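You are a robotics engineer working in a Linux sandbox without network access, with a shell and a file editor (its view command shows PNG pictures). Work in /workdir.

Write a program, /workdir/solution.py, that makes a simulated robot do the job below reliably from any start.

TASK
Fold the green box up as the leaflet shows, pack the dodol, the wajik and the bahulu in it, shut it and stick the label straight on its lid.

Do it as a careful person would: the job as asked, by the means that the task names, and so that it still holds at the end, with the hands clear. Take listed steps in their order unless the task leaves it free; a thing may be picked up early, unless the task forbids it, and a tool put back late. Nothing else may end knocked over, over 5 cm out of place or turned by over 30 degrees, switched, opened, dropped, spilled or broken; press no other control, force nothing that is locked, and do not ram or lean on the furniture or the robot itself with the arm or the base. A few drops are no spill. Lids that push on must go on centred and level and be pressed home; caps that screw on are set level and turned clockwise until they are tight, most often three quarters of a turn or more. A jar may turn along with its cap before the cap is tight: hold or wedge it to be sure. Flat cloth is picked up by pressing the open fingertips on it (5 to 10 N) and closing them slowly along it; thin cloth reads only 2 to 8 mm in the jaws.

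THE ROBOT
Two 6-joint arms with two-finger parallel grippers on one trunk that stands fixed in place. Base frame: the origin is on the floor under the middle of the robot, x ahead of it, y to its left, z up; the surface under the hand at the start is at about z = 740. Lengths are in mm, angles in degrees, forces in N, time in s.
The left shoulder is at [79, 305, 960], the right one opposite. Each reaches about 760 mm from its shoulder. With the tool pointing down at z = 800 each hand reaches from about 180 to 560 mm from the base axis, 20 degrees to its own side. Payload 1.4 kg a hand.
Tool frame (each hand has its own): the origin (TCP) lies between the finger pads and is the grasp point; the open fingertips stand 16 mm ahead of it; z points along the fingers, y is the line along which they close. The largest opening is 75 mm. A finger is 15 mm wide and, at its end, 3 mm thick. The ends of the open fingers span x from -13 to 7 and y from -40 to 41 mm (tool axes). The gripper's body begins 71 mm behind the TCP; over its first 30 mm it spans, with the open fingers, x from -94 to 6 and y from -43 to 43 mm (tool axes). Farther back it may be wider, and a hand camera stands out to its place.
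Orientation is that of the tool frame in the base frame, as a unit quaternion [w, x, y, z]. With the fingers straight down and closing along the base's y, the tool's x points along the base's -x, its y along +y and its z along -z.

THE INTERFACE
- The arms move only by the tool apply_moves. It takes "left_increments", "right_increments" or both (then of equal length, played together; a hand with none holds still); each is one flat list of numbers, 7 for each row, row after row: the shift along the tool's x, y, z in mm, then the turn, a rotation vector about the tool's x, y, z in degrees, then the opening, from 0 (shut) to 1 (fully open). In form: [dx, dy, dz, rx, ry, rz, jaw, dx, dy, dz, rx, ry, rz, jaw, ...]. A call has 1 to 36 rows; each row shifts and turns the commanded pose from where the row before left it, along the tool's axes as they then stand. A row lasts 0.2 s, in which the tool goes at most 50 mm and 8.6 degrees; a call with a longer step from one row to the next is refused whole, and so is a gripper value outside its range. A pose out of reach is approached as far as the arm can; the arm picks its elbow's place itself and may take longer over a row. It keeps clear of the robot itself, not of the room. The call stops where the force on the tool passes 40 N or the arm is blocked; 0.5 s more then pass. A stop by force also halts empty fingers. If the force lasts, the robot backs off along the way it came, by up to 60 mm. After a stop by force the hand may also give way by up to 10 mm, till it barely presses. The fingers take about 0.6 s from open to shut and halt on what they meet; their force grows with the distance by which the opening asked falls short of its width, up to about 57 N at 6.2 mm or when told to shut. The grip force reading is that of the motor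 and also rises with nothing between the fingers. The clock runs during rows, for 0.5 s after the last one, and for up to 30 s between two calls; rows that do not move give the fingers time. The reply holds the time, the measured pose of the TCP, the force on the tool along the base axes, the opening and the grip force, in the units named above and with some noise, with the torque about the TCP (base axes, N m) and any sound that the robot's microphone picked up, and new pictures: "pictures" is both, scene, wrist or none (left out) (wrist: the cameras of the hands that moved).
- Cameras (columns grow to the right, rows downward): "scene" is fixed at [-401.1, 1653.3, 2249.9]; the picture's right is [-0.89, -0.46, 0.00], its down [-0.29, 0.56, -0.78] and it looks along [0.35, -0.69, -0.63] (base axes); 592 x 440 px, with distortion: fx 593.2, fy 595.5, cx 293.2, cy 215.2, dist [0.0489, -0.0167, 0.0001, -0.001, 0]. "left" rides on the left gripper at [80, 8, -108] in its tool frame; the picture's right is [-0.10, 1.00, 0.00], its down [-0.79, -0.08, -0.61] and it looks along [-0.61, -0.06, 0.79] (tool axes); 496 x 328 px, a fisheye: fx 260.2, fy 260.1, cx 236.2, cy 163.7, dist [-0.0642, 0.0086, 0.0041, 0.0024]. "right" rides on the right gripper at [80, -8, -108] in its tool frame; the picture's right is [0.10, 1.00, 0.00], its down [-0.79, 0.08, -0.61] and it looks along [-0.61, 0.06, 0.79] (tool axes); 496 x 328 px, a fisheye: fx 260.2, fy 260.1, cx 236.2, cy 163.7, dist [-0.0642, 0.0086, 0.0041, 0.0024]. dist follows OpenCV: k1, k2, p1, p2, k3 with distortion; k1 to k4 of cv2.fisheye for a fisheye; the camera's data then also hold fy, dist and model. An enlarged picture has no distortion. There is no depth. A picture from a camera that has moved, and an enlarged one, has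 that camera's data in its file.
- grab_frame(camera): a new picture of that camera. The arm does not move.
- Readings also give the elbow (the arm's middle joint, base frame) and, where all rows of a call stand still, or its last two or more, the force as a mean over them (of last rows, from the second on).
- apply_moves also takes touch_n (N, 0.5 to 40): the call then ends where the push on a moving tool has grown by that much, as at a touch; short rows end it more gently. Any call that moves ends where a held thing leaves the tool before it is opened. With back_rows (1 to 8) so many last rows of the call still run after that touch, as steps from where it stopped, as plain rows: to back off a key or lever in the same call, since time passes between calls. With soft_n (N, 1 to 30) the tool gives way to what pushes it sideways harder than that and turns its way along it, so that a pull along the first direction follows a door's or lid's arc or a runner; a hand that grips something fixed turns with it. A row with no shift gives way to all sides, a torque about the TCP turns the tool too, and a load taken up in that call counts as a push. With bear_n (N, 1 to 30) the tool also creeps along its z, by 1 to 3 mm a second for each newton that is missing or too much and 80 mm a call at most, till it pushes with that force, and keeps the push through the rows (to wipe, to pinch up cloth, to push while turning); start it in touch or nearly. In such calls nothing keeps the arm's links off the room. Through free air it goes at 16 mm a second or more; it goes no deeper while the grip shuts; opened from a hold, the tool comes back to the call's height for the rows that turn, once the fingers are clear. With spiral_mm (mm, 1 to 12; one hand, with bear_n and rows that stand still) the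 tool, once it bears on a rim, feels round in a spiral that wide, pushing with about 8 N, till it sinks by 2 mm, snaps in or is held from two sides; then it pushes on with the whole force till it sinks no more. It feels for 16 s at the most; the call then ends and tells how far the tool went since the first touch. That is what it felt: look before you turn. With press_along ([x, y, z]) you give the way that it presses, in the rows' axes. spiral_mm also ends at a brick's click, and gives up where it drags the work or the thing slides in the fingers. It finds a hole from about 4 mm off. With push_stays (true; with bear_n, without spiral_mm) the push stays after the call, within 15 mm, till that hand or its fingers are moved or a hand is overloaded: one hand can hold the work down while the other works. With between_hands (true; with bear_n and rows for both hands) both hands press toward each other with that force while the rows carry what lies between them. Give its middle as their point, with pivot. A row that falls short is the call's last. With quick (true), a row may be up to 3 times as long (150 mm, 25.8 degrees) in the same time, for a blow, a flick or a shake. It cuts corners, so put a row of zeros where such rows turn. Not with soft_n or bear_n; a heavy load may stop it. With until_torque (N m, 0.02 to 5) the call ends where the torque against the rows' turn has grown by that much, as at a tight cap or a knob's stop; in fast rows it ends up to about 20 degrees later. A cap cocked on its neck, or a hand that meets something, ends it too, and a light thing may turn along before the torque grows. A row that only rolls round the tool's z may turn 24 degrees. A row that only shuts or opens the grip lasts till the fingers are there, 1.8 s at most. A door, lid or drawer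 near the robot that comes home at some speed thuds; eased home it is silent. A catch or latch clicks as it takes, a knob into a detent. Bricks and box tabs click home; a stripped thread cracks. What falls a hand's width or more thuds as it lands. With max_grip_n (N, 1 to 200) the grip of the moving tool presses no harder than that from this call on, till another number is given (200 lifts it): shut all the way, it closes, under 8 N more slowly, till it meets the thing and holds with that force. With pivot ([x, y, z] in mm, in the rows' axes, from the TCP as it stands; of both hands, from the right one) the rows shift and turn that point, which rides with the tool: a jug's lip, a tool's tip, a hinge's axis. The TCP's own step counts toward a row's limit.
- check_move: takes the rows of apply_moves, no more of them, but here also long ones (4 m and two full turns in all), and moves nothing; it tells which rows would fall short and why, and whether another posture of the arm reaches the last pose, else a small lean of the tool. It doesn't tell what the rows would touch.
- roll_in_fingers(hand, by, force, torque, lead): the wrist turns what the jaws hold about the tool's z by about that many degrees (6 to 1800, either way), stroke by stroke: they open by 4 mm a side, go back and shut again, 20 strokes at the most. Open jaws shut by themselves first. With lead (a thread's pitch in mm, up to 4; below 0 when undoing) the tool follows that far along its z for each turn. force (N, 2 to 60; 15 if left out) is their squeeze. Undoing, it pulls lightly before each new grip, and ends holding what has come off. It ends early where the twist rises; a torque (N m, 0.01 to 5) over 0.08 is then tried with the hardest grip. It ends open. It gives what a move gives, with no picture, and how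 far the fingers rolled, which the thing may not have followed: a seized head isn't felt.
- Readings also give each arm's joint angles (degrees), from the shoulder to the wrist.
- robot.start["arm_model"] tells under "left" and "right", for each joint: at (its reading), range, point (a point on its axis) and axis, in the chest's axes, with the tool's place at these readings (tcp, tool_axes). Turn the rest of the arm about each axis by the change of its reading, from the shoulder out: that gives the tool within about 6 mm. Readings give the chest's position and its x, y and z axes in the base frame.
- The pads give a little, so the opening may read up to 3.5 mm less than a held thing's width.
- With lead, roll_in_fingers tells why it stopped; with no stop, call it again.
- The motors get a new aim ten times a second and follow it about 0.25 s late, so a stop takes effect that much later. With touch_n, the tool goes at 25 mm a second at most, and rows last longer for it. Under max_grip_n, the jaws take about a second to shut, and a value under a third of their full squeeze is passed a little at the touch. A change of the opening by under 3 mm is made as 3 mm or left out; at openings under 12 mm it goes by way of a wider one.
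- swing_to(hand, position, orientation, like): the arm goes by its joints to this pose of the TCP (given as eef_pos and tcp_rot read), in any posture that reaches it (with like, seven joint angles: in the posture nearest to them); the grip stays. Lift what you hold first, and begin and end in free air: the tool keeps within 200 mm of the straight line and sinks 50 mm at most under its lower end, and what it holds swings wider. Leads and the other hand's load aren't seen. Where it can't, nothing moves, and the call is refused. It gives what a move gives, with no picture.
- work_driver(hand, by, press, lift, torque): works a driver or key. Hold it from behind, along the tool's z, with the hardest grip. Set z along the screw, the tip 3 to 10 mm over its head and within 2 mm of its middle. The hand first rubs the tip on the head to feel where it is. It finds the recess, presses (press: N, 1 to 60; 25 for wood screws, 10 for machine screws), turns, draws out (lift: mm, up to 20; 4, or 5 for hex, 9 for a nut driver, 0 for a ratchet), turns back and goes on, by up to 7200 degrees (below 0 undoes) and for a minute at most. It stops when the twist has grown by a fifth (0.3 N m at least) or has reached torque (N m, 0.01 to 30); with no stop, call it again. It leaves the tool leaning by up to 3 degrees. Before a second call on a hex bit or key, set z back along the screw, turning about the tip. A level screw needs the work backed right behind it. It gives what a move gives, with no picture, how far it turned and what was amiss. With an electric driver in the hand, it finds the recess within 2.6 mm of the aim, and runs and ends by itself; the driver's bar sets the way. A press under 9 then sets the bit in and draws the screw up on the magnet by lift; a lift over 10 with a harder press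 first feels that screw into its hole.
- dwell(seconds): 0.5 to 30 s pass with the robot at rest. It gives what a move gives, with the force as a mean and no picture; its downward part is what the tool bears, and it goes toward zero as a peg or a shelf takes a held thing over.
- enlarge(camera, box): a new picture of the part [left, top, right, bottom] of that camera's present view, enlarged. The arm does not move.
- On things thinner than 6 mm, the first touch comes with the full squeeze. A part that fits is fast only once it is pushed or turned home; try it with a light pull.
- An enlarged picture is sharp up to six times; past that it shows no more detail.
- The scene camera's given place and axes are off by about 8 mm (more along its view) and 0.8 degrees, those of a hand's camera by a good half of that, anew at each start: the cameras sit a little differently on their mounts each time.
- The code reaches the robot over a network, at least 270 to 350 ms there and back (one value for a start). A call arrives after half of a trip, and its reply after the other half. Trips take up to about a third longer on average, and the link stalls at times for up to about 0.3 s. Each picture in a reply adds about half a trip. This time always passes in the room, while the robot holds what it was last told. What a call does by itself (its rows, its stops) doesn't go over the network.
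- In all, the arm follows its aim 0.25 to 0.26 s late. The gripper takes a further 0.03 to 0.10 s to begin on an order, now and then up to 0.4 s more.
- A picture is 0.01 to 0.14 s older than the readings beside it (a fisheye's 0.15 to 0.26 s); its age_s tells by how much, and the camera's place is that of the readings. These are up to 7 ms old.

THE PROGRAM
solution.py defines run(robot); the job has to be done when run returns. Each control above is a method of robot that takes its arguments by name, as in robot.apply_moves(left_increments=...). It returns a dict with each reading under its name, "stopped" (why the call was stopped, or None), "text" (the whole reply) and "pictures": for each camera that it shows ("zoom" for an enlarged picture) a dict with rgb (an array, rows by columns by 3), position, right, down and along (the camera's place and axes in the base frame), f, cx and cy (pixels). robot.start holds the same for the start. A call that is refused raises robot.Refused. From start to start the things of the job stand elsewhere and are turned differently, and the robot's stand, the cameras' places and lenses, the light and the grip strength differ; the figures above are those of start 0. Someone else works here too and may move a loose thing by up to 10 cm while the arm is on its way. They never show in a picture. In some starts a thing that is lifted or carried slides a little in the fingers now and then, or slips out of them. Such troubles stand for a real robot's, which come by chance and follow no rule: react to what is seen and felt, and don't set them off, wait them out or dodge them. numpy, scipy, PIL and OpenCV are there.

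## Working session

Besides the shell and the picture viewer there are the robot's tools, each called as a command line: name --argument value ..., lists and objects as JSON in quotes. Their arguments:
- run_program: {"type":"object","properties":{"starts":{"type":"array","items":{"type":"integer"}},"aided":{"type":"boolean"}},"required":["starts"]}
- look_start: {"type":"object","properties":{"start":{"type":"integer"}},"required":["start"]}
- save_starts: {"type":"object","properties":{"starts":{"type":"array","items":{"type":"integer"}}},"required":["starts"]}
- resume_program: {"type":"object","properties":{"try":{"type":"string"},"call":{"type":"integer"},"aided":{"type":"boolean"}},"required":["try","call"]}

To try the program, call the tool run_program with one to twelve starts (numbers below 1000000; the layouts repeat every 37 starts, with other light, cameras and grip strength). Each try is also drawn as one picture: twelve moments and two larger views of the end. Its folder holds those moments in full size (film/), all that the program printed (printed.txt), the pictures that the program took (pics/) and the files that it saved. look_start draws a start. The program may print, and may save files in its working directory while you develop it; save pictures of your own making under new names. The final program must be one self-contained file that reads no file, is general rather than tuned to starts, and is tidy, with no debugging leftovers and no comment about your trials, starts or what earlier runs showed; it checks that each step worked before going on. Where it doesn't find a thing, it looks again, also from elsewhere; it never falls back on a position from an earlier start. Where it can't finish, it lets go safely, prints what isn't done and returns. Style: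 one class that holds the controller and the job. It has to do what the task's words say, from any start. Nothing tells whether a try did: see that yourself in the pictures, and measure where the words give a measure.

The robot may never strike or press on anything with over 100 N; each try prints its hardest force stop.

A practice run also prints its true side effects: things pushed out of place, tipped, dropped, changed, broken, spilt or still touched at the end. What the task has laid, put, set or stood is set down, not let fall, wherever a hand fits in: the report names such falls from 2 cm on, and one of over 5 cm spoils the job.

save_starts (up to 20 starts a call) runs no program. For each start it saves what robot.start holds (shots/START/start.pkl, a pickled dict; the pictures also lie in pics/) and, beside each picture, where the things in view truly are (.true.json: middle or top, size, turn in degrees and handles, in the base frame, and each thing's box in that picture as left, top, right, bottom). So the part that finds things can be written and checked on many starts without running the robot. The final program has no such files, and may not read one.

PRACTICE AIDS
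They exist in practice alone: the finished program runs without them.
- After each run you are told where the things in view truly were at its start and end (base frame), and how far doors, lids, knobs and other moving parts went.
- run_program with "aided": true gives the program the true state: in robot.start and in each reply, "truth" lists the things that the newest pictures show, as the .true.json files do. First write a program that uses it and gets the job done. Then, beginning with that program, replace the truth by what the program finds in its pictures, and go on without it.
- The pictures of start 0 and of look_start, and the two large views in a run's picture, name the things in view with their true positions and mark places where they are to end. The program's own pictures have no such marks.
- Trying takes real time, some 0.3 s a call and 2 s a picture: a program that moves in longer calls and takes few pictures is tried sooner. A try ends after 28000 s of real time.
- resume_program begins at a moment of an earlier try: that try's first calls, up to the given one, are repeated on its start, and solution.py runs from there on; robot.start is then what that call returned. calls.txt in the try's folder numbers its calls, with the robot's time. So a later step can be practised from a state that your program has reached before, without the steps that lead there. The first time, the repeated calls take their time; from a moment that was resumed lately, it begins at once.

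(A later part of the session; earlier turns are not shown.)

```bash
cd /workdir && cat src/00_head.py src/01_const.py src/10_arm.py
```

```text
"""Folds the gift box, packs the three sweets, shuts the lid and sticks the label on it.

Lengths are in mm, angles in degrees, forces in N. The box frame lies on the table under the
middle of the box's floor: x along the long side, y toward the lid, z up.
"""
from contextlib import suppress
from types import SimpleNamespace

import cv2
import numpy as np
from scipy.ndimage import map_coordinates
from scipy.sparse import coo_matrix
from scipy.sparse.csgraph import dijkstra
from scipy.spatial import cKDTree
from scipy.spatial.transform import Rotation

HANDS = ("left", "right")
OTHER = {"left": "right", "right": "left"}
SIDE = {"left": 1, "right": -1}
X, Y, Z = np.eye(3)
TABLE = 740.0
TIP = 17.3
OPEN = 75.0


def sin(a):
    return np.sin(np.radians(a))


def cos(a):
    return np.cos(np.radians(a))


def wrap(a):
    return (a + 180) % 360 - 180


def norm(v):
    return np.linalg.norm(v, axis=-1)


def unit(v):
    v = np.asarray(v, float)
    return v / np.maximum(norm(v), 1e-9)[..., None]


def dot(a, b):
    return (a * b).sum(-1)


def pose(turn=np.eye(3), place=(0, 0, 0)):
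    turn, place = np.asarray(turn, float), np.asarray(place, float)
    m = np.zeros(np.broadcast_shapes(turn.shape[:-2], place.shape[:-1]) + (4, 4))
    m[..., :3, :3], m[..., :3, 3], m[..., 3, 3] = turn, place, 1
    return m


def shift(*v):
    return pose(place=v[0] if len(v) == 1 else v)


def spin(axis, angle):
    """Rotation matrices about an axis, or about rotation vectors if the angle is 1."""
    vectors = np.asarray(angle, float)[..., None] * axis
    return Rotation.from_rotvec(vectors.reshape(-1, 3), degrees=True).as_matrix().reshape(*vectors.shape, 3)


def swing(point, axis, angle):
    """The motion that turns about a line."""
    turn = spin(np.asarray(axis, float), angle)
    return pose(turn, point - turn @ point)


def inv(m):
    turn = np.swapaxes(m[..., :3, :3], -1, -2)
    return pose(turn, -(turn @ m[..., :3, 3:])[..., 0])


def carry(m, points):
    return np.asarray(points, float) @ np.swapaxes(m[..., :3, :3], -1, -2) + (
        m[..., None, :3, 3] if np.ndim(points) > 1 else m[..., :3, 3])


def motion(v):
    """A pose from six numbers: rotation vector, shift."""
    return pose(spin(v[..., :3], 1.0), v[..., 3:6])


def six(m):
    turns = Rotation.from_matrix(m[..., :3, :3].reshape(-1, 3, 3)).as_rotvec(degrees=True)
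    return np.concatenate([turns.reshape(*m.shape[:-2], 3), m[..., :3, 3]], -1)


def planar(x, y, yaw, z=TABLE):
    return pose(spin(Z, yaw), np.stack(np.broadcast_arrays(x, y, z), -1))


def heading(m):
    return np.degrees(np.arctan2(m[..., 1, 0], m[..., 0, 0]))


def project(camera, points):
    """Pixels of points that are given in the camera's own frame."""
    off = np.hypot(points[..., 0], points[..., 1]) + 1e-9
    k = camera.get("dist")
    if camera.get("model") == "fisheye":
        t = np.arctan2(off, points[..., 2])
        s = t * t
        scale = t * (1 + s * (k[0] + s * (k[1] + s * (k[2] + s * k[3])))) / off
    else:
        scale = 1 / np.maximum(points[..., 2], 1e-3)
        if k is not None:
            s = np.minimum((off * scale) ** 2, 2)
            scale = scale * (1 + s * (k[0] + s * (k[1] + s * k[4])))
    return points[..., :2] * scale[..., None] * (camera["f"], camera.get("fy", camera["f"])) + (
        camera["cx"], camera["cy"])


def camera_pose(camera):
    axes = np.c_[camera["right"], camera["down"], camera["along"]]
    return pose(Rotation.from_matrix(axes).as_matrix(), camera["position"])


def sample(image, pixels, outside=np.nan):
    return map_coordinates(image, [pixels[..., 1], pixels[..., 0]], order=1, cval=outside)


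def dotted(line, gap):
    """Points spread along a polyline, and the line's direction at each."""
    points, ways = [], []
    for a, b in zip(line[:-1], line[1:]):
        n = int(norm(b - a) / gap + 0.3)
        points += [a + (b - a) * (k + 0.5) / n for k in range(n)]
        ways += [unit(b - a)] * n
    return np.reshape(points, (-1, line.shape[1])), np.reshape(ways, (-1, line.shape[1]))


def peak(score, offsets, reach):
    """For each row, the place and height of the best peak, nearer ones preferred."""
    score = np.nan_to_num(score)
    inner = score[:, 1:-1]
    is_peak = (inner >= score[:, :-2]) & (inner > score[:, 2:])
    best = (inner * is_peak * np.exp(-0.5 * (offsets[1:-1] / reach) ** 2)).argmax(1) + 1
    row = np.arange(len(best))
    a, b, c = score[row, best - 1], score[row, best], score[row, best + 1]
    fine = 0.5 * (a - c) / np.minimum(a - 2 * b + c, -1e-9)
    return offsets[best] + (offsets[1] - offsets[0]) * np.clip(fine, -1, 1), b * is_peak[row, best - 1]


# The blank, lying flat. Each panel: its parent, the way in which it extends from its crease,
# the crease's distance from the middle along that way, and its outline from crease end to crease end.
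HALF_CARD = 1.5
FLOOR_X, FLOOR_Y, WALL = 98.3, 54.1, 63.1
EAR = [(95, 57), (143, 58), (147, 62), (147, 100), (122, 114), (95, 115.2)]
MIDDLE_PANELS = {
    "front": ("floor", -Y, 54.1, [(-97, -54.1), (-97, -117.3), (-11, -117.3), (-7.5, -109.5), (0, -106.5),
                                  (7.5, -109.5), (11, -117.3), (97, -117.3), (97, -54.1)]),
    "back": ("floor", Y, 54.1, [(97, 54.1), (97, 117.2), (-97, 117.2), (-97, 54.1)]),
    "lid": ("back", Y, 117.2, [(88, 117.2), (88, 221.8), (-88, 221.8), (-88, 117.2)]),
    "tuck": ("lid", Y, 221.8, [(83.5, 221.8), (83.5, 262), (81, 271), (75, 277), (67, 280), (-67, 280),
                               (-75, 277), (-81, 271), (-83.5, 262), (-83.5, 221.8)]),
}
SIDE_PANELS = {
    "front ear": ("front", 95, [(x, -y) for x, y in EAR[::-1]]),
    "back ear": ("back", 95, EAR),
    "outer": ("floor", 98.3, [(98.3, -55.5), (161.3, -55.5), (161.3, 55.5), (98.3, 55.5)]),
    "top": ("outer", 161.3, [(161.3, -53.5), (168.1, -53.5), (168.1, 53.5), (161.3, 53.5)]),
    "inner": ("top", 168.1, [(168.1, -51.5), (232, -49), (232, 49), (168.1, 51.5)]),
    "wing": ("lid", 87, [(87, 118), (100, 123), (115, 132), (130, 146), (143.5, 165), (143.5, 197), (87, 216.8)]),
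}
SLOT = [(89, 17), (89, 39.5), (94, 39.5), (94, 17), (89, 17)]

# The left gripper's outline as its camera sees it when it is open, from the fingertips.
GRIPPER_OUTLINE = [
    [(6.5, -62, -75), (7.4, -61.1, -71.3), (7.4, -55.1, -56.6), (7.1, -47.6, -38), (6.7, -44.4, -28.9),
     (6, -40.2, -1.3), (6, -37.5, -1.3), (-7.3, -37.5, -1.6), (-37.1, -37.5, -44.1), (-48.4, -37.5, -60.8)],
    [(-36.4, 37.5, -47.6), (-8.8, 37.5, -3.4), (6, 37.5, -1.3), (6, 40.2, -1.3), (7.2, 44.4, -29.9),
     (7.6, 49.8, -44), (7.1, 59.8, -67), (6.4, 60.6, -80.6)],
    [(2.3, -17.9, -88.6), (2.3, -1, -88.6)],
    [(8.4, 3.1, -81.7), (8.5, 21, -81.7)],
]

# For each joint: how far its motor and its gear give (degrees per N m), and its dead band from friction.
SOFTNESS = 1 / np.radians([80, 80, 80, 10, 10, 10])
GIVE = np.array([0.1, 0.03, 0.04, 0.25, 0.55, 0.4])
DEAD_BAND = np.array([0.22, 0.9, 0.62, 0.63, 0.48, 0.5])
# What is learnt about an arm: joint offsets, pose of its base, pose of its camera, give under load.
ARM_MEAN = np.r_[np.zeros(18), 0, 0, -0.1, 0.6, 0.9, 0]
ARM_SPREAD = np.r_[np.full(6, 3.0), 1, 1, 1, 15, 15, 8, 0.4, 0.4, 0.4, 4, 4, 6, 0.01, 0.2, 0.3, 0.5, 0.5, 0.5]
LOOK_NOISE = np.r_[np.full(3, 0.15), np.full(3, 0.7)]
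PLATE = (np.array([-150, -600, 801]), np.array([151, 600, 864]))

# A crease: its stiffness (N mm per degree and mm of length), the share of a bend that stays, the bend
# that springs back whole, and the time in which that part sets too while the bend is held.
CREASE, SET_SHARE, YIELD, CREEP = 0.04, 0.6, 15.0, 17.0
# Flaps that are lifted off the table: their length, and where along the crease they can be taken.
FLAPS = {"front": (63.2, (-72, -45, 45, 72)), "tuck": (58.2, (-48, 0, 48)),
         **{f"{h} inner": (60.0, (0,)) for h in HANDS}, **{f"{h} wing": (56.5, (181 * SIDE[h],)) for h in HANDS}}
HOLD, LEVER_PRESS, PINCH_PRESS, TWIST = 27.0, 19.0, 7.5, 800.0
FLAP_TIME, WALL_TIME = 14, 24


class Snag(Exception):
    """A step that did not go as planned."""


def to(goal=None, **more):
    """A waypoint: goal (pose of the fingertips), force, at (where it acts), jaw, step, rows, angles (of the box)."""
    return dict(more, goal=goal)


def aimed(along, x):
    """The turn of a hand with its fingers along a way and its camera toward x."""
    along = unit(along)
    x = unit(x - along * dot(along, np.asarray(x, float))[..., None])
    return np.stack(np.broadcast_arrays(x, np.cross(along, x), along), -1)


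def placed(turn, place, at=(0, 0, 0)):
    """The pose with this turn that puts the hand's point `at` on a place."""
    return pose(turn, place) @ shift(-np.asarray(at, float))


def choices(*lists):
    """All the combinations of some values, as one array for each list."""
    return [v.ravel() for v in np.meshgrid(*(np.asarray(v) for v in lists), indexing="ij")]


def uprights(tilts=(14, 28)):
    """Turns of a hand that points more or less down, and their tilts."""
    tilt, way, roll = choices((0, *tilts), range(0, 360, 45), range(0, 360, 45))
    tilt, way, roll = (v[(tilt > 0) | (way == 0)] for v in (tilt, way, roll))
    return spin(np.c_[cos(way), sin(way), 0 * way], tilt) @ spin(Z, roll) @ spin(Y, 180), tilt


def box_distance(points, low, high):
    gap = np.maximum(low - points, points - high)
    return norm(np.maximum(gap, 0)) + np.minimum(gap.max(-1), 0)


class Packer:
    """The controller of the two arms, and the job."""

    def __init__(self, robot):
        self.robot = robot
        self.reply = robot.start
        self.arms = {h: self.read_arm(h) for h in HANDS}
        self.build_blank()
        self.build_gripper()
        self.angles = dict.fromkeys(self.panels, 0.0)
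        self.unsure = dict.fromkeys(list(self.panels)[1:], 0.2)
        self.box_places = []
        self.touched = True
        self.looks = []
        self.obstacles = {}
        self.sweets = {}
        self.failures = {}
        self.table_edge = 0.0
        self.random = np.random.default_rng(0)
        for h in HANDS:
            self.resync(h)

    # ---------------------------------------------------------------- kinematics

    def read_arm(self, h):
        model = self.robot.start["arm_model"][h]
        used = [0, 1, 3, 4, 5, 6]
        chest = np.array(self.robot.start["chest position"]).round(-1)
        a = SimpleNamespace(at=np.array(model["at"])[used], range=np.array(model["range"])[used],
                            points=np.array(model["point"])[used] + chest,
                            axes=unit(np.array(model["axis"])[used]))
        a.tool = pose(Rotation.from_matrix(np.transpose(model["tool_axes"])).as_matrix(),
                      model["tcp"] + chest) @ shift(0, 0, TIP)
        a.cross = np.cross(np.eye(3), a.axes[:, None])
        a.wrist = a.points[5] + a.axes[5] * dot(a.points[4] - a.points[5], a.axes[5])
        a.ahead = np.cross(a.axes[1], Z) * np.sign(dot(np.cross(a.axes[1], Z), a.points[1] - a.points[0]))
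        a.mount = inv(self.read_pose(h)) @ camera_pose(self.robot.start["pictures"][h])
        a.learnt, a.mean, a.weight = ARM_MEAN.copy(), ARM_MEAN.copy(), np.diag(ARM_SPREAD ** -2.0)
        a.jaw, a.load = self.reply[h + "_grip_width"], 0
        return a

    def read_pose(self, h):
        w, x, y, z = self.reply[h + "_tcp_rot"]
        return pose(Rotation.from_quat([x, y, z, w]).as_matrix(), self.reply[h + "_eef_pos"]) @ shift(0, 0, TIP)

    @staticmethod
    def chain(a, q):
        """Fingertip poses, joint points and joint axes for rows of joint angles."""
        turn, place = np.broadcast_to(np.eye(3), q.shape[:-1] + (3, 3)), np.zeros(3)
        s, c = sin(q - a.at)[..., None, None], cos(q - a.at)[..., None, None]
        points, axes = [], []
        for i, k in enumerate(a.cross):
            axes.append(turn @ a.axes[i])
            points.append(turn @ a.points[i] + place)
            turn = turn @ (np.eye(3) + s[..., i, :, :] * k + (1 - c[..., i, :, :]) * (k @ k))
            place = points[-1] - turn @ a.points[i]
        return pose(turn, place) @ a.tool, np.stack(points, -2), np.stack(axes, -2)

    def solve(self, a, goal):
        """Joint angles for fingertip poses, and how many degrees they stay within the arm's reach."""
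        def signed(u, v, axis):
            return np.degrees(np.arctan2(dot(np.cross(u, v), axis), dot(u, v) - dot(u, axis) * dot(v, axis)))

        def flat(v, ahead=a.ahead):
            return dot(v, ahead) + 1j * v[..., 2]

        wrist = goal[..., :3, :3] @ carry(inv(a.tool), a.wrist) + goal[..., :3, 3]
        ahead = unit((wrist - a.points[0]) * (1, 1, 0))
        roll = goal[..., :3, :3] @ (a.tool[:3, :3].T @ a.axes[5])
        pitch = np.angle(flat(roll, ahead) / flat(a.axes[5]))
        upper, fore = flat(a.points[2] - a.points[1]), flat(a.points[3] - a.points[2])
        reach = (flat(wrist - a.points[0], ahead) - flat(a.points[1] - a.points[0])
                 - flat(a.wrist - a.points[3]) * np.exp(1j * pitch))
        inner = (abs(reach) ** 2 - abs(upper) ** 2 - abs(fore) ** 2) / (2 * abs(upper * fore))
        elbow = -np.arccos(np.clip(inner, -1, 1)) - np.angle(fore / upper)
        shoulder = np.angle(reach / (upper + fore * np.exp(1j * elbow)))
        sense = a.axes[1:4] @ np.cross(a.ahead, Z)
        q = np.zeros(goal.shape[:-2] + (6,)) + a.at
        q[..., 0] += signed(a.ahead, ahead, a.axes[0])
        q[..., 1:4] += np.degrees(np.stack([shoulder, elbow, pitch - shoulder - elbow], -1)) * np.sign(sense)
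        q[..., 3] = wrap(q[..., 3])
        axes = self.chain(a, q)[2]
        q[..., 4] += signed(axes[..., 5, :], roll, axes[..., 4, :])
        tool, _, axes = self.chain(a, q)
        q[..., 5] = wrap(q[..., 5] + signed(tool[..., :3, 0], goal[..., :3, 0], axes[..., 5, :]))
        spare = np.minimum(q - a.range[:, 0], a.range[:, 1] - q).min(-1)
        return q, np.minimum(np.minimum(spare, 162 - q[..., 2]), (0.89 - inner) * 150)

    def torques(self, a, q, force=None, at=None):
        """Joint torques (N m): of the arm's own weight, or of a force at a point of the hand."""
        tool, points, axes = self.chain(a, q)
        if force is not None:
            point = (tool[..., :3, :3] @ at[..., None])[..., 0] + tool[..., :3, 3]
            return dot(np.cross(point[..., None, :] - points, force[..., None, :]), axes) / 1000
        masses = ((1.2, points[..., 1:3, :].mean(-2), 1), (1.0, points[..., 2:4, :].mean(-2), 2),
                  (0.4, points[..., 4, :], 3), (1.0, carry(tool, (-40, 0, -126)), 5))
        return sum(dot(np.cross(centre[..., None, :] - points, -9.81 * mass * Z), axes) * (np.arange(6) <= link)
                   for mass, centre, link in masses) / 1000

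    @staticmethod
    def base(a, learnt):
        return shift(a.points[0]) @ motion(learnt[6:12]) @ shift(-a.points[0])

    def true_pose(self, a, q, learnt):
        """Where the fingertips truly are when the motors of the unloaded arm read q."""
        return self.base(a, learnt) @ self.chain(a, q + learnt[:6] + learnt[18:] * self.torques(a, q))[0]

    def motor_angles(self, h, goal):
        """The readings at which the fingertips truly are at these poses, and the reach to spare."""
        a = self.arms[h]
        true, spare = self.solve(a, inv(self.base(a, a.learnt)) @ goal)
        q = true - a.learnt[:6]
        q = q - a.learnt[18:] * self.torques(a, q)
        return q, np.minimum(spare, np.minimum(q - a.range[:, 0], a.range[:, 1] - q).min(-1))

    def joints(self, h):
        """The joint angles as read, less what the arm gives under the force that it exerts."""
        a = self.arms[h]
        return self.solve(a, self.read_pose(h))[0] - GIVE * a.push

    def where(self, h):
        """The true pose of the fingertips now."""
        return self.true_pose(self.arms[h], self.joints(h), self.arms[h].learnt)

    def width(self, h):
        return self.reply[h + "_grip_width"]

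    # ---------------------------------------------------------------- moving

    def resync(self, h):
        """Takes the hand's present pose for what it was last told."""
        a = self.arms[h]
        a.effort, a.push, a.sense = np.zeros(7), np.zeros(6), np.zeros(6)
        a.told, a.q, a.goal = self.read_pose(h), self.joints(h), self.where(h)

    def expand(self, h, ways, step):
        """Rows (pose, effort, jaw) that lead the hand through the waypoints. An effort is force, at and twist."""
        a = self.arms[h]
        goal, effort, jaw, rows = a.goal, a.effort, a.jaw, []
        for way in ways if isinstance(ways, list) else [ways]:
            way = way if isinstance(way, dict) else to(way)
            end = goal if way["goal"] is None else way["goal"]
            end_effort = np.r_[way.get("force", effort[:3]), way.get("at", effort[3:6]),
                               way.get("twist", 0 if "force" in way else effort[6])]
            turn, line = six(inv(goal) @ end)[:3], end[:3, 3] - goal[:3, 3]
            if abs(way.get("jaw", jaw) - jaw) >= 3 or way.get("jaw") in (0, OPEN):
                jaw = way["jaw"]
            n = max(way.get("rows", 1), int(np.ceil(max(norm(line) / way.get("step", step), norm(turn) / 7.5) - 1e-6)))
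            for t in np.arange(1, n + 1) / n:
                rows.append((pose(goal[:3, :3] @ spin(turn, t), goal[:3, 3] + line * t), effort + (end_effort - effort) * t, jaw))
            goal, effort = end, end_effort
        return rows

    def move(self, plans, step=30, **options):
        """Leads one hand or both through their waypoints, allowing for friction and for the soft joints."""
        plans = {h: self.expand(h, ways, step) for h, ways in plans.items()}
        solved = {}
        for h, rows in plans.items():
            a = self.arms[h]
            goals, efforts, _ = map(np.array, zip(*rows))
            q, spare = self.motor_angles(h, goals)
            if spare.min() < -1.5:
                raise Snag(f"the {h} hand can't reach there")
            solved[h] = q, self.torques(a, q, efforts[:, :3], efforts[:, 3:6]) + self.chain(a, q)[2][..., 2] * efforts[:, 6:] / 1000
        orders = {}
        for h, (q, pushes) in solved.items():
            a, orders[h] = self.arms[h], []
            for angles, a.push, (a.goal, a.effort, a.jaw) in zip(q, pushes, plans[h]):
                a.q, a.sense = angles, np.clip(a.sense + (angles - a.q) / 0.25, -1, 1)
                orders[h].append(self.order(a))
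        self.send(orders, **options)

    @staticmethod
    def order(a):
        """The joint angles and the opening that an arm has to be told."""
        return a.q + DEAD_BAND * a.sense + a.push * (SOFTNESS + GIVE), a.jaw

    def settle(self, *hands, times=2, within=1.0):
        """Nudges the joints that friction has left off their aim."""
        for _ in range(times):
            orders = {}
            for h in hands:
                a = self.arms[h]
                if norm(a.goal[:3, 3] - self.where(h)[:3, 3]) < within:
                    continue
                off = a.q - self.joints(h)
                further = np.where(off * a.sense > 0, a.sense + off / DEAD_BAND, np.sign(off))
                a.sense = np.where(abs(off) > (0.08, 0.08, 0.08, 0.2, 0.2, 0.3), further, a.sense)
                orders[h] = [self.order(a)]
            if orders:
                self.send(orders)

    def lack(self, h):
        """By what share the force that the hand meets is greater than the force allowed for."""
        a = self.arms[h]
        give = a.push * (SOFTNESS + GIVE) / DEAD_BAND
        return give @ ((a.q - self.joints(h)) / DEAD_BAND) / (give @ give + 1)

    def send(self, orders, **options):
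        """Turns rows of joint angles into the robot's steps and plays them."""
        count = max(map(len, orders.values()))
        poses, rows = {}, {h: [] for h in orders}
        for h in orders:
            a = self.arms[h]
            orders[h] += orders[h][-1:] * (count - len(orders[h]))
            q = np.clip([order[0] for order in orders[h]], a.range[:, 0] + 0.4, a.range[:, 1] - 0.4)
            poses[h] = np.concatenate([a.told[None], self.chain(a, q)[0]]) @ shift(0, 0, -TIP)
        steps = {h: six(inv(p[:-1]) @ p[1:]) for h, p in poses.items()}
        for i in range(count):
            n = 1 + int(max(max(norm(s[i, :3]) / 8.5, norm(s[i, 3:]) / 49) for s in steps.values()))
            for h in orders:
                parts = motion(steps[h][i] * np.arange(n + 1)[:, None] / n)
                rows[h] += [[*d[3:], *d[:3], orders[h][i][1] / OPEN] for d in six(inv(parts[:-1]) @ parts[1:])]
        for h in orders:
            self.arms[h].told = poses[h][-1] @ shift(0, 0, TIP)
        for i in range(0, len(rows[h]), 36):
            self.reply = self.robot.apply_moves(
                **{h + "_increments": np.ravel(r[i:i + 36]).tolist() for h, r in rows.items()}, **options)
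            fault = self.reply["stopped"] or next((k + str(v) for k, v in self.reply.items() if "out of reach" in k), None)
            if fault:
                for h in orders:
                    self.resync(h)
                raise Snag("the arm stopped: " + fault)

    def wait(self, seconds):
        self.reply = self.robot.dwell(seconds=seconds)
```

```bash
cd /workdir && cat src/15_room.py src/20_vision.py
```

```text
    # ---------------------------------------------------------------- clearance

    def build_gripper(self):
        """Balls (x, y, z, radius) that fill the shut fingers and the rest of the left hand."""
        finger, rim = [], []
        for depth in (2, 7, 13, 20, 28, 37, 47, 58, 70):
            r = np.interp(depth, (0, 28, 66), (1.5, 3.6, 11.5))
            back = -6.5 - 0.85 * depth + r
            row = np.linspace(back, 6.5 - r, 2 + int((6 - back) / max(2 * r, 11)))
            finger += [(x, r, -depth, r) for x in row]
            rim += [depth in (2, 37, 70) and x in (row[0], row[-1]) for x in row]
        palm = [(x, y, -96, 14) for x in (-80, -56, -32, -8) for y in (-30, -10, 10, 30)]
        rest = [(-44, 0, z, 31) for z in (-136, -161, -186)] + [(x, 5, -142, 7) for x in (0, 20, 40, 60)] + [(86, 8, -135, 16)]
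        self.fingers = np.vstack([finger, np.array(finger) * (1, -1, 1, 1)])
        self.hand = np.vstack([self.fingers, palm, rest])
        self.radii = np.r_[self.hand[:, 3], 31, 29, 35, 35, [32] * 6]
        self.rim = np.flatnonzero(rim * 2 + [abs(ball[1]) > 20 for ball in palm] + [True] * (len(rest) + 9) + [False])

    def hand_balls(self, h, goal, jaw):
        """Centres of the balls that fill a hand."""
        opening = np.sign(self.hand[:, 1]) * (np.arange(len(self.hand)) < len(self.fingers))
        return carry(goal, self.hand[:, :3] * (1, SIDE[h], 1)
                     + Y * (opening * SIDE[h] * np.asarray(jaw)[..., None] / 2)[..., None])

    def balls(self, h, q, jaw):
        """Centres of the balls that fill an arm, in its own reckoning."""
        tool, points, axes = self.chain(self.arms[h], q)
        wrist = carry(tool, (-44, 0, -183))
        out = unit(points[..., 4, :] - wrist)
        more = [wrist + out * 45, wrist + out * 68] + [points[..., 3, :] + axes[..., 3, :] * d for d in (12, -12)]
        more += [points[..., 3, :] + (points[..., 2, :] - points[..., 3, :]) * t for t in np.linspace(0.2, 1, 5)]
        more.append(points[..., 1, :])
        return np.concatenate([self.hand_balls(h, tool, jaw), np.stack(more, -2)], -2)

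    def true_balls(self, h, q, jaw):
        a = self.arms[h]
        return carry(self.base(a, a.learnt), self.balls(h, q + a.learnt[:6] + a.learnt[18:] * self.torques(a, q), jaw))

    def body(self, h, q, jaw, push=0):
        """An arm's balls as the robot reckons them from its orders, and as they truly are."""
        return np.stack([self.balls(h, q + push * (SOFTNESS + GIVE), jaw), self.true_balls(h, q, jaw)], -3)

    def stance(self, h):
        a = self.arms[h]
        return self.body(h, a.q, a.jaw, a.push)

    def slabs(self, angles=None, place=np.eye(4)):
        """The panels of the box that stand off the table, as slabs (pose, low corner, high corner)."""
        return {name: (place @ fold, np.r_[panel.outline.min(0), 0], np.r_[panel.outline.max(0), 2 * HALF_CARD])
                for (name, panel), fold in zip(self.panels.items(), self.folded(angles).values())
                if (panel.outline @ fold[2, :2]).max() + fold[2, 3] > 8}

    def box_slabs(self):
        return self.slabs(place=self.box) if self.box_places else {}

    def gap(self, centres, slabs, touch=()):
        """What balls have to spare from slabs. The fingers may come nearer, and may touch some."""
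        is_finger = np.arange(centres.shape[-2]) < len(self.fingers)
        spare, gaps = self.radii[:len(is_finger)] + np.where(is_finger, 2, 7), np.full(centres.shape[:-2], 99.0)
        for name, (place, low, high) in slabs.items():
            first = len(self.fingers) if name in touch else 0
            distance = box_distance(carry(inv(place), centres[..., first:, :]), low, high)
            gaps = np.minimum(gaps, (distance - spare[first:]).min(-1))
        return gaps

    def room(self, body, touch=()):
        """What an arm has to spare from the robot's trunk and mast, its own shoulder, the table and the things that stand about."""
        true, count = body[..., 1, :, :], len(self.fingers)
        trunk = (box_distance(body[..., self.rim, :], *PLATE) - self.radii[self.rim]).min(-1) - (25, 8)
        above = true[..., 2] - self.radii - TABLE
        table = np.minimum(above[..., count:].min(-1) - 7, np.where(above[..., :count].min(-1) < -4, -9, 99))
        hand, (elbow, shoulder) = self.rim[:-9], np.moveaxis(body[..., 0, -2:, None, :], -3, 0)
        offs, along = body[..., 0, hand, :] - shoulder, unit(elbow - shoulder)
        own = norm(offs - along * np.maximum(dot(offs, along), 0)[..., None]) - self.radii[hand] - 62
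        return np.min([trunk.min(-1), table, own.min(-1), true[..., 0].min(-1, where=abs(true[..., 1]) < 90, initial=200) - 95,
                       self.gap(true, self.obstacles, touch)], 0)

    def apart(self, one, other):
        """What two arms have to spare from each other."""
        p, q, radii = one[..., self.rim, :], other[..., self.rim, :], self.radii[self.rim]
        square = dot(p, p)[..., None] + dot(q, q)[..., None, :] - 2 * p @ np.swapaxes(q, -1, -2)
        return ((np.sqrt(np.maximum(square, 0)) - radii - radii[:, None]).min((-1, -2)) - (29, 12)).min(-1)

    def between(self, a, start, end, step=38):
        """Rows of joint angles that lead evenly from one posture to another."""
        poses = self.chain(a, np.linspace(start, end, 9))[0]
        steps = six(inv(poses[:-1]) @ poses[1:])
        count = int(8 * max(norm(steps[:, 3:]).max() / step, norm(steps[:, :3]).max() / 8)) + 1
        return np.linspace(start, end, count + 1)[1:]

    def route(self, h, goal, jaw):
        """Rows of joint angles that take a hand to a pose through free air, or None."""
        a, other = self.arms[h], self.stance(OTHER[h])
        slabs = self.box_slabs()
        end = self.motor_angles(h, goal)[0]

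        def room(q):
            body = self.body(h, np.stack([q, q], 1), np.array([jaw, a.jaw]))
            true = body[..., 1, :, :]
            return np.min([self.room(body), self.apart(body, other), self.gap(true, slabs) - a.load,
                           true[..., 2].min(-1) - TABLE - 12 - a.load], (0, 2))

        first, last = room(np.array([a.q, end]))
        lifts = [(0, 0), (0, 50), (50, 0), (50, 50), (50, 120), (120, 50), (120, 120), (200, 200)]
        tries = [[shift(0, 0, up) @ p for p, up in zip((a.goal, goal), ups) if up] for ups in lifts]
        tries += [[a.goal @ shift(0, 0, -back), goal @ shift(0, 0, -back)] for back in (40, 90)]
        for _ in range(60):
            via = shift(self.random.normal(0, 70, 3) + (0, 40 * SIDE[h], 110))
            tries.append([shift(0, 0, 40) @ a.goal, via @ a.goal, via @ goal, shift(0, 0, 40) @ goal][self.random.integers(2):])
        for vias in tries:
            stops, spare = self.motor_angles(h, np.array([*vias, goal]))
            if spare[:-1].min(initial=9) < 0:
                continue
            path = np.vstack([self.between(a, p, q, 19) for p, q in zip([a.q, *stops], stops)])
            need = np.minimum(first + np.arange(len(path)) * 2, last + np.arange(len(path))[::-1] * 2) - 1.5
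            if (room(path) >= np.minimum(need, 12)).all():
                return np.vstack([self.between(a, p, q) for p, q in zip([a.q, *stops], stops)])
        return None

    def travel(self, h, goal, jaw=None):
        a = self.arms[h]
        jaw = a.jaw if jaw is None else jaw
        path = self.route(h, goal, jaw)
        if path is None:
            raise Snag(f"the {h} hand has no free way")
        a.goal, a.jaw, a.effort, a.push, orders = goal, jaw, np.zeros(7), np.zeros(6), []
        for q in path:
            a.q, a.sense = q, np.clip(a.sense + (q - a.q) / 0.25, -1, 1)
            orders.append(self.order(a))
        self.send({h: orders})

    def park(self, h):
        goal = pose(aimed(-Z, (-1, -0.3 * SIDE[h], 0)), (260, 420 * SIDE[h], 930))
        if norm(self.arms[h].goal[:3, 3] - goal[:3, 3]) > 40:
            self.travel(h, goal)

    def reach(self, h, goal, jaw=None, body=None):
        """Brings a hand to a pose, with the other one out of the way of it and of its work."""
        jaw = self.arms[h].jaw if jaw is None else jaw
        body = self.body(h, self.motor_angles(h, goal)[0], jaw) if body is None else body
        if self.apart(body, self.stance(OTHER[h])).min() < 25 or self.route(h, goal, jaw) is None:
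            self.park(OTHER[h])
        self.travel(h, goal, jaw)

    # ---------------------------------------------------------------- the box's shape

    def build_blank(self):
        """The panels, and points along their cut edges and creases."""
        table = dict(MIDDLE_PANELS)
        for h in HANDS:
            for name, (parent, crease, outline) in SIDE_PANELS.items():
                table[f"{h} {name}"] = (f"{h} {parent}" if parent in SIDE_PANELS else parent, -SIDE[h] * X, crease,
                                        (np.array(outline) * (-SIDE[h], 1))[::-SIDE[h]])
        floor = np.array([(-1, -1), (1, -1), (1, 1), (-1, 1)]) * (FLOOR_X, FLOOR_Y)
        self.panels = {"floor": SimpleNamespace(parent=None, outline=floor, line=["floor"])}
        for name, (parent, way, crease, outline) in table.items():
            self.panels[name] = SimpleNamespace(
                parent=parent, way=way, hinge=way * crease + Z * HALF_CARD, axis=np.cross(way, Z),
                outline=np.array(outline, float), line=self.panels[parent].line + [name])
        names = list(self.panels)
        lines = [("floor", "floor", (np.array(SLOT) * (sx, sy))[::sx * sy]) for sx in (1, -1) for sy in (1, -1)]
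        for name, panel in self.panels.items():
            hull = cv2.convexHull(panel.outline.astype(np.float32))[:, 0]
            panel.normals = unit(np.roll(hull, -1, 0) - hull) @ [[0, -1], [1, 0]]
            panel.limits = dot(panel.normals, hull)
            panel.length = norm(panel.outline[0] - panel.outline[-1])
            if panel.parent:
                lines += [(name, name, panel.outline[[-1, 0]]), (panel.parent, name, panel.outline[[0, -1]])]
            if panel.parent and name not in ("back", "lid"):
                lines.append((name, "floor", panel.outline))
        rows = []
        for name, crease, line in lines:
            points, ways = dotted(line, 5.0)
            for point, way in zip(points, ways):
                inside = [p for p in self.panels.values() if p.parent == name and crease == "floor"
                          and abs(point @ p.way[:2] - p.hinge @ p.way) < 2.5]
                if not inside or name == "floor":
                    rows.append((*point, way[1], -way[0], names.index(name), names.index(crease)))
        rows = np.array(rows)
        self.edges = SimpleNamespace(points=np.c_[rows[:, :2], np.full(len(rows), HALF_CARD)],
                                     normals=np.c_[rows[:, 2:4], np.zeros(len(rows))],
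                                     panel=rows[:, 4].astype(int), crease=rows[:, 5].astype(int))
        self.moved_by = np.array([[other in panel.line[1:] for other in names] for panel in self.panels.values()])

    def folded(self, angles=None):
        """Each panel's motion from the flat blank to its place at these crease angles."""
        angles = {**self.angles, **(angles or {})}
        poses = {"floor": np.eye(4)}
        for name, panel in list(self.panels.items())[1:]:
            poses[name] = poses[panel.parent] @ swing(panel.hinge, panel.axis, angles[name])
        return poses

    @property
    def box(self):
        return planar(*self.box_places[-1])

    def hidden(self, eye, points, poses, balls):
        """Which points (box frame) the box itself or an arm hides from the eye."""
        rays = points - eye
        length = norm(rays)
        out = np.zeros(len(points), bool)
        for panel, place in zip(self.panels.values(), poses):
            start, ways = carry(inv(place), eye), rays @ place[:3, :3]
            t = (HALF_CARD - start[2]) / np.where(abs(ways[:, 2]) < 1e-6, 1e-6, ways[:, 2])
            hits = start[:2] + ways[:, :2] * t[:, None]
            out |= (t > 0) & ((1 - t) * length > 1.5) & (hits @ panel.normals.T < panel.limits + 0.5).all(1)
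        centres, radii = balls[0] - eye, balls[1]
        far = norm(centres)
        along = (rays / length[:, None]) @ centres.T
        near = far ** 2 - along ** 2 < (radii + 1.5 + 0.02 * far) ** 2
        return out | (near & (along > 0) & (along < length[:, None] + radii) & (far > 40)).any(1)

    def edge_points(self, eye, angles):
        """The edges of the faces that are turned toward the eye, in the box frame."""
        poses = np.array(list(self.folded(angles).values()))
        e, own = self.edges, poses[self.edges.panel]
        middle = (own[:, :3, :3] @ e.points[..., None])[..., 0] + own[:, :3, 3]
        outward, up = (own[:, :3, :3] @ e.normals[..., None])[..., 0], own[:, :3, 2]
        facing = dot(unit(eye - middle), up)
        fold = np.array([{**self.angles, **angles}[name] for name in self.panels])[e.crease]
        side = np.sign(facing)
        mitre = np.clip(-side * np.tan(np.radians(fold) / 2), -2, 0.6)
        points = middle + HALF_CARD * (up * side[:, None] + outward * mitre[:, None])
        usable = (abs(facing) > 0.15) & ((e.crease == 0) | (fold > 25))
        return points, outward, up, usable, poses

    # ---------------------------------------------------------------- seeing the box

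    def shoot(self, h):
        """A picture of a hand's camera, with what the fitting needs."""
        self.reply = {**self.reply, **self.robot.grab_frame(camera=h)}
        return self.prepare(h, self.reply["pictures"][h])

    def prepare(self, h, camera):
        rgb = cv2.GaussianBlur(camera["rgb"].astype(np.float32), (0, 0), 0.6)
        return SimpleNamespace(hand=h, camera=camera, rgb=rgb, green=rgb[..., 1] - rgb[..., 0], light=rgb.mean(2),
                               q=self.joints(h), arms={k: (self.joints(k), self.width(k)) for k in HANDS})

    def eye(self, view, learnt=None):
        """The true pose of the camera that took a view."""
        a = self.arms[view.hand]
        learnt = a.learnt if learnt is None else learnt
        return self.true_pose(a, view.q, learnt) @ a.mount @ motion(learnt[12:18])

    def arm_balls(self, view, frame):
        return carry(frame, np.vstack([self.true_balls(h, *view.arms[h]) for h in HANDS])), np.tile(self.radii, 2)

    def find_edges(self, view, eye, angles, reach):
        """Looks across each visible edge of the model for the edge in the picture."""
        points, outward, up, usable, poses = self.edge_points(eye[:3, 3], angles)
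        local = inv(eye)
        pixels = project(view.camera, carry(local, points))
        height, width = view.light.shape
        usable &= (abs(pixels - (width / 2, height / 2)) < (width / 2 - 4, height / 2 - 4)).all(1)
        usable &= unit(carry(local, points))[:, 2] > 0.55
        index = np.flatnonzero(usable)
        index = index[~self.hidden(eye[:3, 3], points[index], poses, self.arm_balls(view, eye @ inv(self.eye(view))))]
< truncated lines 259-319 >
...sum(), edges=e, hit=hit,
            seen={name: hit[(self.edges.panel[e.index] == k) & (self.edges.crease[e.index] == 0)] for k, name in enumerate(names)},
            normal=normal[:6, :6] - normal[:6, 6:] @ creases @ normal[6:, :6],
            pull=pull[:6] - normal[:6, 6:] @ creases @ (pull[6:] - prior[9:] * x[9:]))

    # ---------------------------------------------------------------- learning the arms

    def fit_mount(self, view):
        """Finds how the camera sits on the open hand, from the fingers' outline."""
        h = view.hand
        a = self.arms[h]
        points, ways = (np.vstack(v) * (1, SIDE[h], 1) for v in zip(*(dotted(np.array(line, float), 2.5)
                                                                     for line in GRIPPER_OUTLINE)))
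        image = view.rgb[..., 1]
        dark = np.median(image[-38:-13, 170:330])
        x, prior = np.zeros(6), ARM_SPREAD[12:18] ** -2.0

        def pixels(x, ahead=0.0):
            return project(view.camera, carry(inv(a.mount @ motion(x)), points + ways * ahead))

        for reach in (24, 18, 12, 8, 4, 2, 2):
            here = pixels(x)
            across = unit(pixels(x, 0.2) - here)[:, ::-1] * (SIDE[h], -SIDE[h])
            offsets = np.arange(-reach - 4, reach + 4.1, 0.5)
            line = sample(image, here[:, None] + across[:, None] * offsets[:, None])
            off, strength = peak((line[:, 8:-4] - line[:, 4:-8]) * (line[:, :-12] < dark * 1.6)
                                 * (line[:, 12:] > 1.35 * line[:, :-12]), offsets[6:-6], reach)
            jacobian = np.stack([dot(pixels(x + d * 0.01) - here, across) * 100 for d in np.eye(6)], -1)
            change = np.zeros(6)
            for scale in (reach, reach / 2, reach / 4, reach / 4):
                weight = (strength > 12) / (1 + ((off - jacobian @ change) / scale) ** 2) ** 2 / max(1, reach / 2) ** 2
                normal = jacobian.T @ (jacobian * weight[:, None]) + np.diag(prior)
                change = np.linalg.solve(normal, jacobian.T @ (weight * off) - prior * x)
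            x = x + change
        if (weight > 0.5).mean() < 0.55:
            return False
        a.mean[12:18] = a.learnt[12:18] = x
        a.weight[12:18, 12:18] = np.linalg.inv(np.linalg.inv(normal) + np.diag([0.05] * 3 + [0.3] * 3) ** 2)
        return True

    def look_errors(self, looks):
        """How far the model is off at some looks of one hand, its slopes, and the unknowns that these belong to."""
        h, size = looks[0].hand, len(ARM_MEAN)
        many = SimpleNamespace(hand=h, **{k: np.array([getattr(look, k) for look in looks])
                                          for k in ("q", "eye", "place")})
        places = np.array(self.box_places)[many.place]

        def error(d):
            return six(inv(planar(*(places + d[size:]).T) @ many.eye) @ self.eye(many, self.arms[h].learnt + d[:size]))

        off = error(np.zeros(size + 3))
        slopes = np.stack([(error(d * 0.01) - off) * 100 for d in np.eye(size + 3)], -1)
        return off, slopes, [np.r_[np.arange(size) + HANDS.index(h) * size, 2 * size + 3 * k + np.arange(3)]
                             for k in many.place]

    def remember(self, view, fit):
        """Keeps what a fit tells about the camera's pose over the box, and learns from it."""
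        soften = np.linalg.inv(np.eye(6) + fit.normal * LOOK_NOISE ** 2)
        look = SimpleNamespace(hand=view.hand, q=view.q, eye=fit.eye, place=len(self.box_places) - 1,
                               normal=soften @ fit.normal, pull=soften @ fit.pull)
        if self.looks and not self.touched:
            off, slope, index = (v[0] for v in self.look_errors([look]))
            noise = np.linalg.inv(look.normal + 1e-4 * np.eye(6))
            off = off - noise @ look.pull
            self.touched = off @ np.linalg.solve(slope @ self.doubt[np.ix_(index, index)] @ slope.T + noise, off) > 60
        if self.touched:
            place = self.eye(view) @ inv(fit.eye)
            self.box_places.append(np.r_[place[:2, 3], heading(place)])
            look.place, self.touched = look.place + 1, False
        self.looks.append(look)
        self.adjust()

    def adjust(self, rounds=2):
        """Finds the arms' errors and the box's places that agree best with all the looks."""
        size = len(ARM_MEAN)
        for _ in range(rounds):
            normal = np.diag(np.r_[np.zeros(2 * size), np.full(3 * len(self.box_places), 1e-3)])
            pull = np.zeros(len(normal))
            for i, (h, a) in enumerate(self.arms.items()):
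                own = np.arange(size) + i * size
                normal[np.ix_(own, own)] += a.weight
                pull[own] -= a.weight @ (a.learnt - a.mean)
                looks = [look for look in self.looks if look.hand == h]
                for look, off, slope, index in zip(looks, *self.look_errors(looks)) if looks else ():
                    force = look.pull - look.normal @ off
                    look.misfit = force @ np.linalg.solve(look.normal + 1e-3 * np.eye(6), force)
                    trust = 1 / (1 + look.misfit / 40) if len(looks) > 4 else 1
                    normal[np.ix_(index, index)] += trust * slope.T @ look.normal @ slope
                    pull[index] += trust * slope.T @ force
            change = np.linalg.solve(normal, pull)
            for i, a in enumerate(self.arms.values()):
                a.learnt = a.learnt + change[i * size:(i + 1) * size]
            self.box_places = list(self.box_places + change[2 * size:].reshape(-1, 3))
        self.doubt = np.linalg.inv(normal)
        for a in self.arms.values():
            a.goal = self.true_pose(a, a.q, a.learnt)

    def look(self, h, view=None, guesses=({},)):
        """Looks at the box and updates its place and its creases. Returns the fit if the box was seen."""
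        view, fits = view or self.shoot(h), []
        known = sum(look.hand == h for look in self.looks) > 4
        fine, wide = (6, 4, 3, 2, 2), (20, 16, 12, 8, 5, 3, 2, 2)

        def starts():
            if known:
                yield self.box, (3, 1, 0.5, 2), fine if len(guesses) == 1 else wide[2:]
            if self.box_places:
                yield self.box, (15, 4, 0.7, 3) if known else (20, 5, 4, 20), wide
            if not any(fit.share > 0.6 for fit in fits):
                for place in self.spot_box(view):
                    yield place, (20, 6, 0.7, 3) if known else (25, 6, 4, 20), wide

        for place, spread, reaches in starts():
            fits += [self.fit_box(view, inv(place) @ self.eye(view), guess, spread, reaches) for guess in guesses]
            if self.box_places and max(fit.share for fit in fits) > 0.7:
                break
        fit = max(fits, key=lambda fit: fit.score, default=None)
        if fit is None or fit.hits < 50 or fit.share < 0.45:
            return None
        for name, doubt in fit.doubt.items():
            self.angles[name], self.unsure[name] = fit.angles[name], min(self.unsure[name], max(1.5 * doubt, 1.0))
        self.remember(view, fit)
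        return fit

    def vantages(self, h, target, far=(190, 290), count=500):
        """Free poses in which a hand's camera looks down on a point, and how far the arm has to go for each."""
        a = self.arms[h]
        turns = (spin(self.random.uniform(-32, 32, (count, 3)) * (1, 1, 0), 1.0)
                 @ spin(Z, self.random.uniform(-180, 180, count)) @ spin(Y, 180))
        goals = placed(turns, target, carry(a.mount, unit((0, -0.27, 1)) * self.random.uniform(*far, (count, 1))))
        q, spare = self.motor_angles(h, goals)
        goals, q = goals[spare > 5], q[spare > 5]
        body = self.body(h, q, OPEN)
        good = np.minimum(self.room(body), self.gap(body[:, 1], self.box_slabs())) > 14
        good &= goals[:, 2, 3] > TABLE + 45
        return goals[good], norm((q[good] - a.q) * (2, 2, 1.5, 1, 1, 0.7))

    def insight(self, h, goal, names):
        """How well a hand's camera would see, from a pose, the worst of some creases and the box as a whole."""
        eye = inv(self.box) @ goal @ self.arms[h].mount
        points, outward, up, usable, poses = self.edge_points(eye[:3, 3], {})
        local = carry(inv(eye), points)
        usable &= (abs(project(self.robot.start["pictures"][h], local) - (248, 150)) < (230, 140)).all(1) & (local[:, 2] > 0)
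        hand = self.hand_balls(h, inv(self.box) @ goal, OPEN), self.radii[:len(self.hand)]
        usable[usable] = ~self.hidden(eye[:3, 3], points[usable], poses, hand)
        rays = points - eye[:3, 3]
        across = unit(np.cross(np.cross(up, outward), rays)) / norm(rays)[:, None]
        seen = [usable.sum() / 130]
        for name in names:
            k, panel = list(self.panels).index(name), self.panels[name]
            moves = np.cross(poses[k, :3, :3] @ panel.axis, points - carry(poses[k], panel.hinge))
            seen.append(norm(dot(moves, across) * usable * self.moved_by[self.edges.panel, k]) / 0.6)
        return min(*seen, 1.2)

    def inspect(self, h, after, disturbed=()):
        """Finds out how the creases stand that a step should have brought to these angles."""
        before = {name: self.angles[name] for name in after}
        guesses = [{name: before[name] + (after[name] - before[name]) * t for name in after} for t in (1, 0, 0.55, 1.25)]
        self.angles.update(after)
        self.unsure.update({name: max(self.unsure[name], 2.5) for name in self.unsure if abs(self.angles[name]) > 8})
        self.unsure.update({**dict.fromkeys(disturbed, 7.0), **dict.fromkeys(after, 12.0)})
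        names = [name for name in after if "top" not in name]
        middle = np.mean([carry(self.folded()[name], [*self.panels[name].outline.mean(0), 0]) for name in ["floor", *names]], 0)
        for attempt in range(6):
            hand = h if attempt % 3 < 2 else OTHER[h]
            if attempt or self.insight(hand, self.arms[hand].goal, names) < 0.7:
                goals, far = self.vantages(hand, carry(self.box, middle))
                near = np.argsort(far + (far < 35 * bool(attempt)) * 500)[:30]
                if not len(near):
                    continue
                best = max(near, key=lambda k: self.insight(hand, goals[k], names) - far[k] / 400 + self.random.uniform(0, 0.1))
                with suppress(Snag):
                    self.reach(hand, goals[best], OPEN)
            fit = self.look(hand, guesses=guesses if after else ({},))
            if fit and all(fit.doubt[name] < 4 + 5 * ("inner" in name) and fit.seen[name].sum() >= 0.4 * len(fit.seen[name]) for name in names):
                return True
            self.unsure.update(dict.fromkeys(after, 12.0))
        return False

    def calibrate(self, h, count):
        """Looks at the flat blank from postures that differ widely."""
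        a, n = self.arms[h], 3000
        tips = np.c_[self.random.uniform(220, 470, n), self.box[1, 3] + self.random.uniform(-240, 240, n),
                     TABLE + self.random.uniform(95, 190, n)]
        goals = pose(spin(np.c_[self.random.uniform(-42, 42, (n, 2)), np.zeros(n)], 1.0)
                     @ spin(Z, self.random.uniform(-180, 180, n)) @ spin(Y, 180.0), tips)
        q, spare = self.motor_angles(h, goals)
        goals, q = goals[spare > 8], q[spare > 8]
        local = carry(inv(goals @ a.mount) @ self.box, self.edges.points[::6])
        pixels = project(self.robot.start["pictures"][h], local)
        good = (((pixels > 10) & (pixels < (485, 230))).all(-1) & (local[..., 2] > 0)).mean(-1) > 0.55
        body = self.body(h, q[good], OPEN)
        good[good] = np.minimum(self.room(body), self.apart(body, self.stance(OTHER[h]))) > 25
        goals, q = goals[good], q[good] * (2, 2, 1.5, 1, 1, 0.5)
        chosen = [norm(q - q.mean(0)).argmax()]
        while len(chosen) < min(count, len(q)):
            chosen.append(norm(q[:, None] - q[chosen]).min(1).argmax())
        while chosen:
            nearest = min(chosen, key=lambda k: norm(q[k] - a.q * (2, 2, 1.5, 1, 1, 0.5)))
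            chosen.remove(nearest)
            with suppress(Snag):
                self.travel(h, goals[nearest], OPEN)
                self.look(h)

    def top_view(self, view, cell=6.0, height=0.0):
        """The view laid onto the table: colours, where they count, and the cells' places."""
        grid = np.stack(np.meshgrid(np.arange(-120, 1000, cell), np.arange(-720, 720, cell), [TABLE + height],
                                    indexing="ij"), -1)[:, :, 0]
        local = carry(inv(self.eye(view)), grid)
        pixels = project(view.camera, local).astype(np.float32)
        rgb = cv2.remap(view.rgb, pixels[..., 0], pixels[..., 1], cv2.INTER_LINEAR)
        seen = cv2.remap(self.free_pixels(view), pixels[..., 0], pixels[..., 1], cv2.INTER_NEAREST) > 0
        return rgb, seen & (unit(local)[..., 2] > 0.55), grid

    def free_pixels(self, view):
        """The part of a view that no arm covers."""
        free = np.ones(view.light.shape, np.uint8)
        centres, radii = self.arm_balls(view, inv(self.eye(view)))
        for centre, radius, pixel in zip(centres, radii, project(view.camera, centres)):
            if norm(centre) > 40 and centre[2] > 0:
                size = view.camera["f"] * np.arcsin(min(0.99, (radius + 3) / norm(centre))) + 3
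                cv2.circle(free, tuple(pixel.astype(int)), int(size), 0, -1)
        return free

    def spot_box(self, view):
        """Poses at which the box, as it is folded, covers the green of a view."""
        red, green, blue = np.moveaxis(view.rgb, -1, 0)
        evidence = np.where((green > 1.25 * red + 4) & (green > 1.08 * blue + 3), 1.0, -1.0) * self.free_pixels(view)
        grid = np.stack(choices(np.arange(-225, 230, 25.0), np.arange(-105, 280, 25.0), [HALF_CARD]), -1)
        points = np.vstack([carry(fold, grid[(grid[:, :2] @ panel.normals.T < panel.limits).all(1)])
                            for panel, fold in zip(self.panels.values(), self.folded().values())])
        known = len(self.looks) > 8
        middle, spread = (self.box_places[-1], np.array([130, 130, 35])) if known else ((380, 0, 0), np.array([250, 330, 180]))
        places = middle + spread * self.random.uniform(-1, 1, (3000 if known else 9000, 3))
        for size in (24, 16, 10, 6, 4):
            local = carry(inv(self.eye(view)) @ planar(*places.T), points)
            pixels = project(view.camera, local).astype(np.float32)
            scores = (cv2.remap(evidence, pixels[..., 0], pixels[..., 1], cv2.INTER_NEAREST) * (local[..., 2] > 0)).sum(1)
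            best = []
            while len(best) < 4 and scores.max() > 15:
                best.append(places[scores.argmax()])
                scores[norm(wrap((places - best[-1]) * (0.25, 0.25, 1))) < 18] = 0
            if not best:
                return []
            places = np.vstack([best, np.repeat(best, 250, 0) + self.random.normal(0, size, (250 * len(best), 3)) * (1, 1, 0.4)])
        return [planar(*place) for place in best]
```

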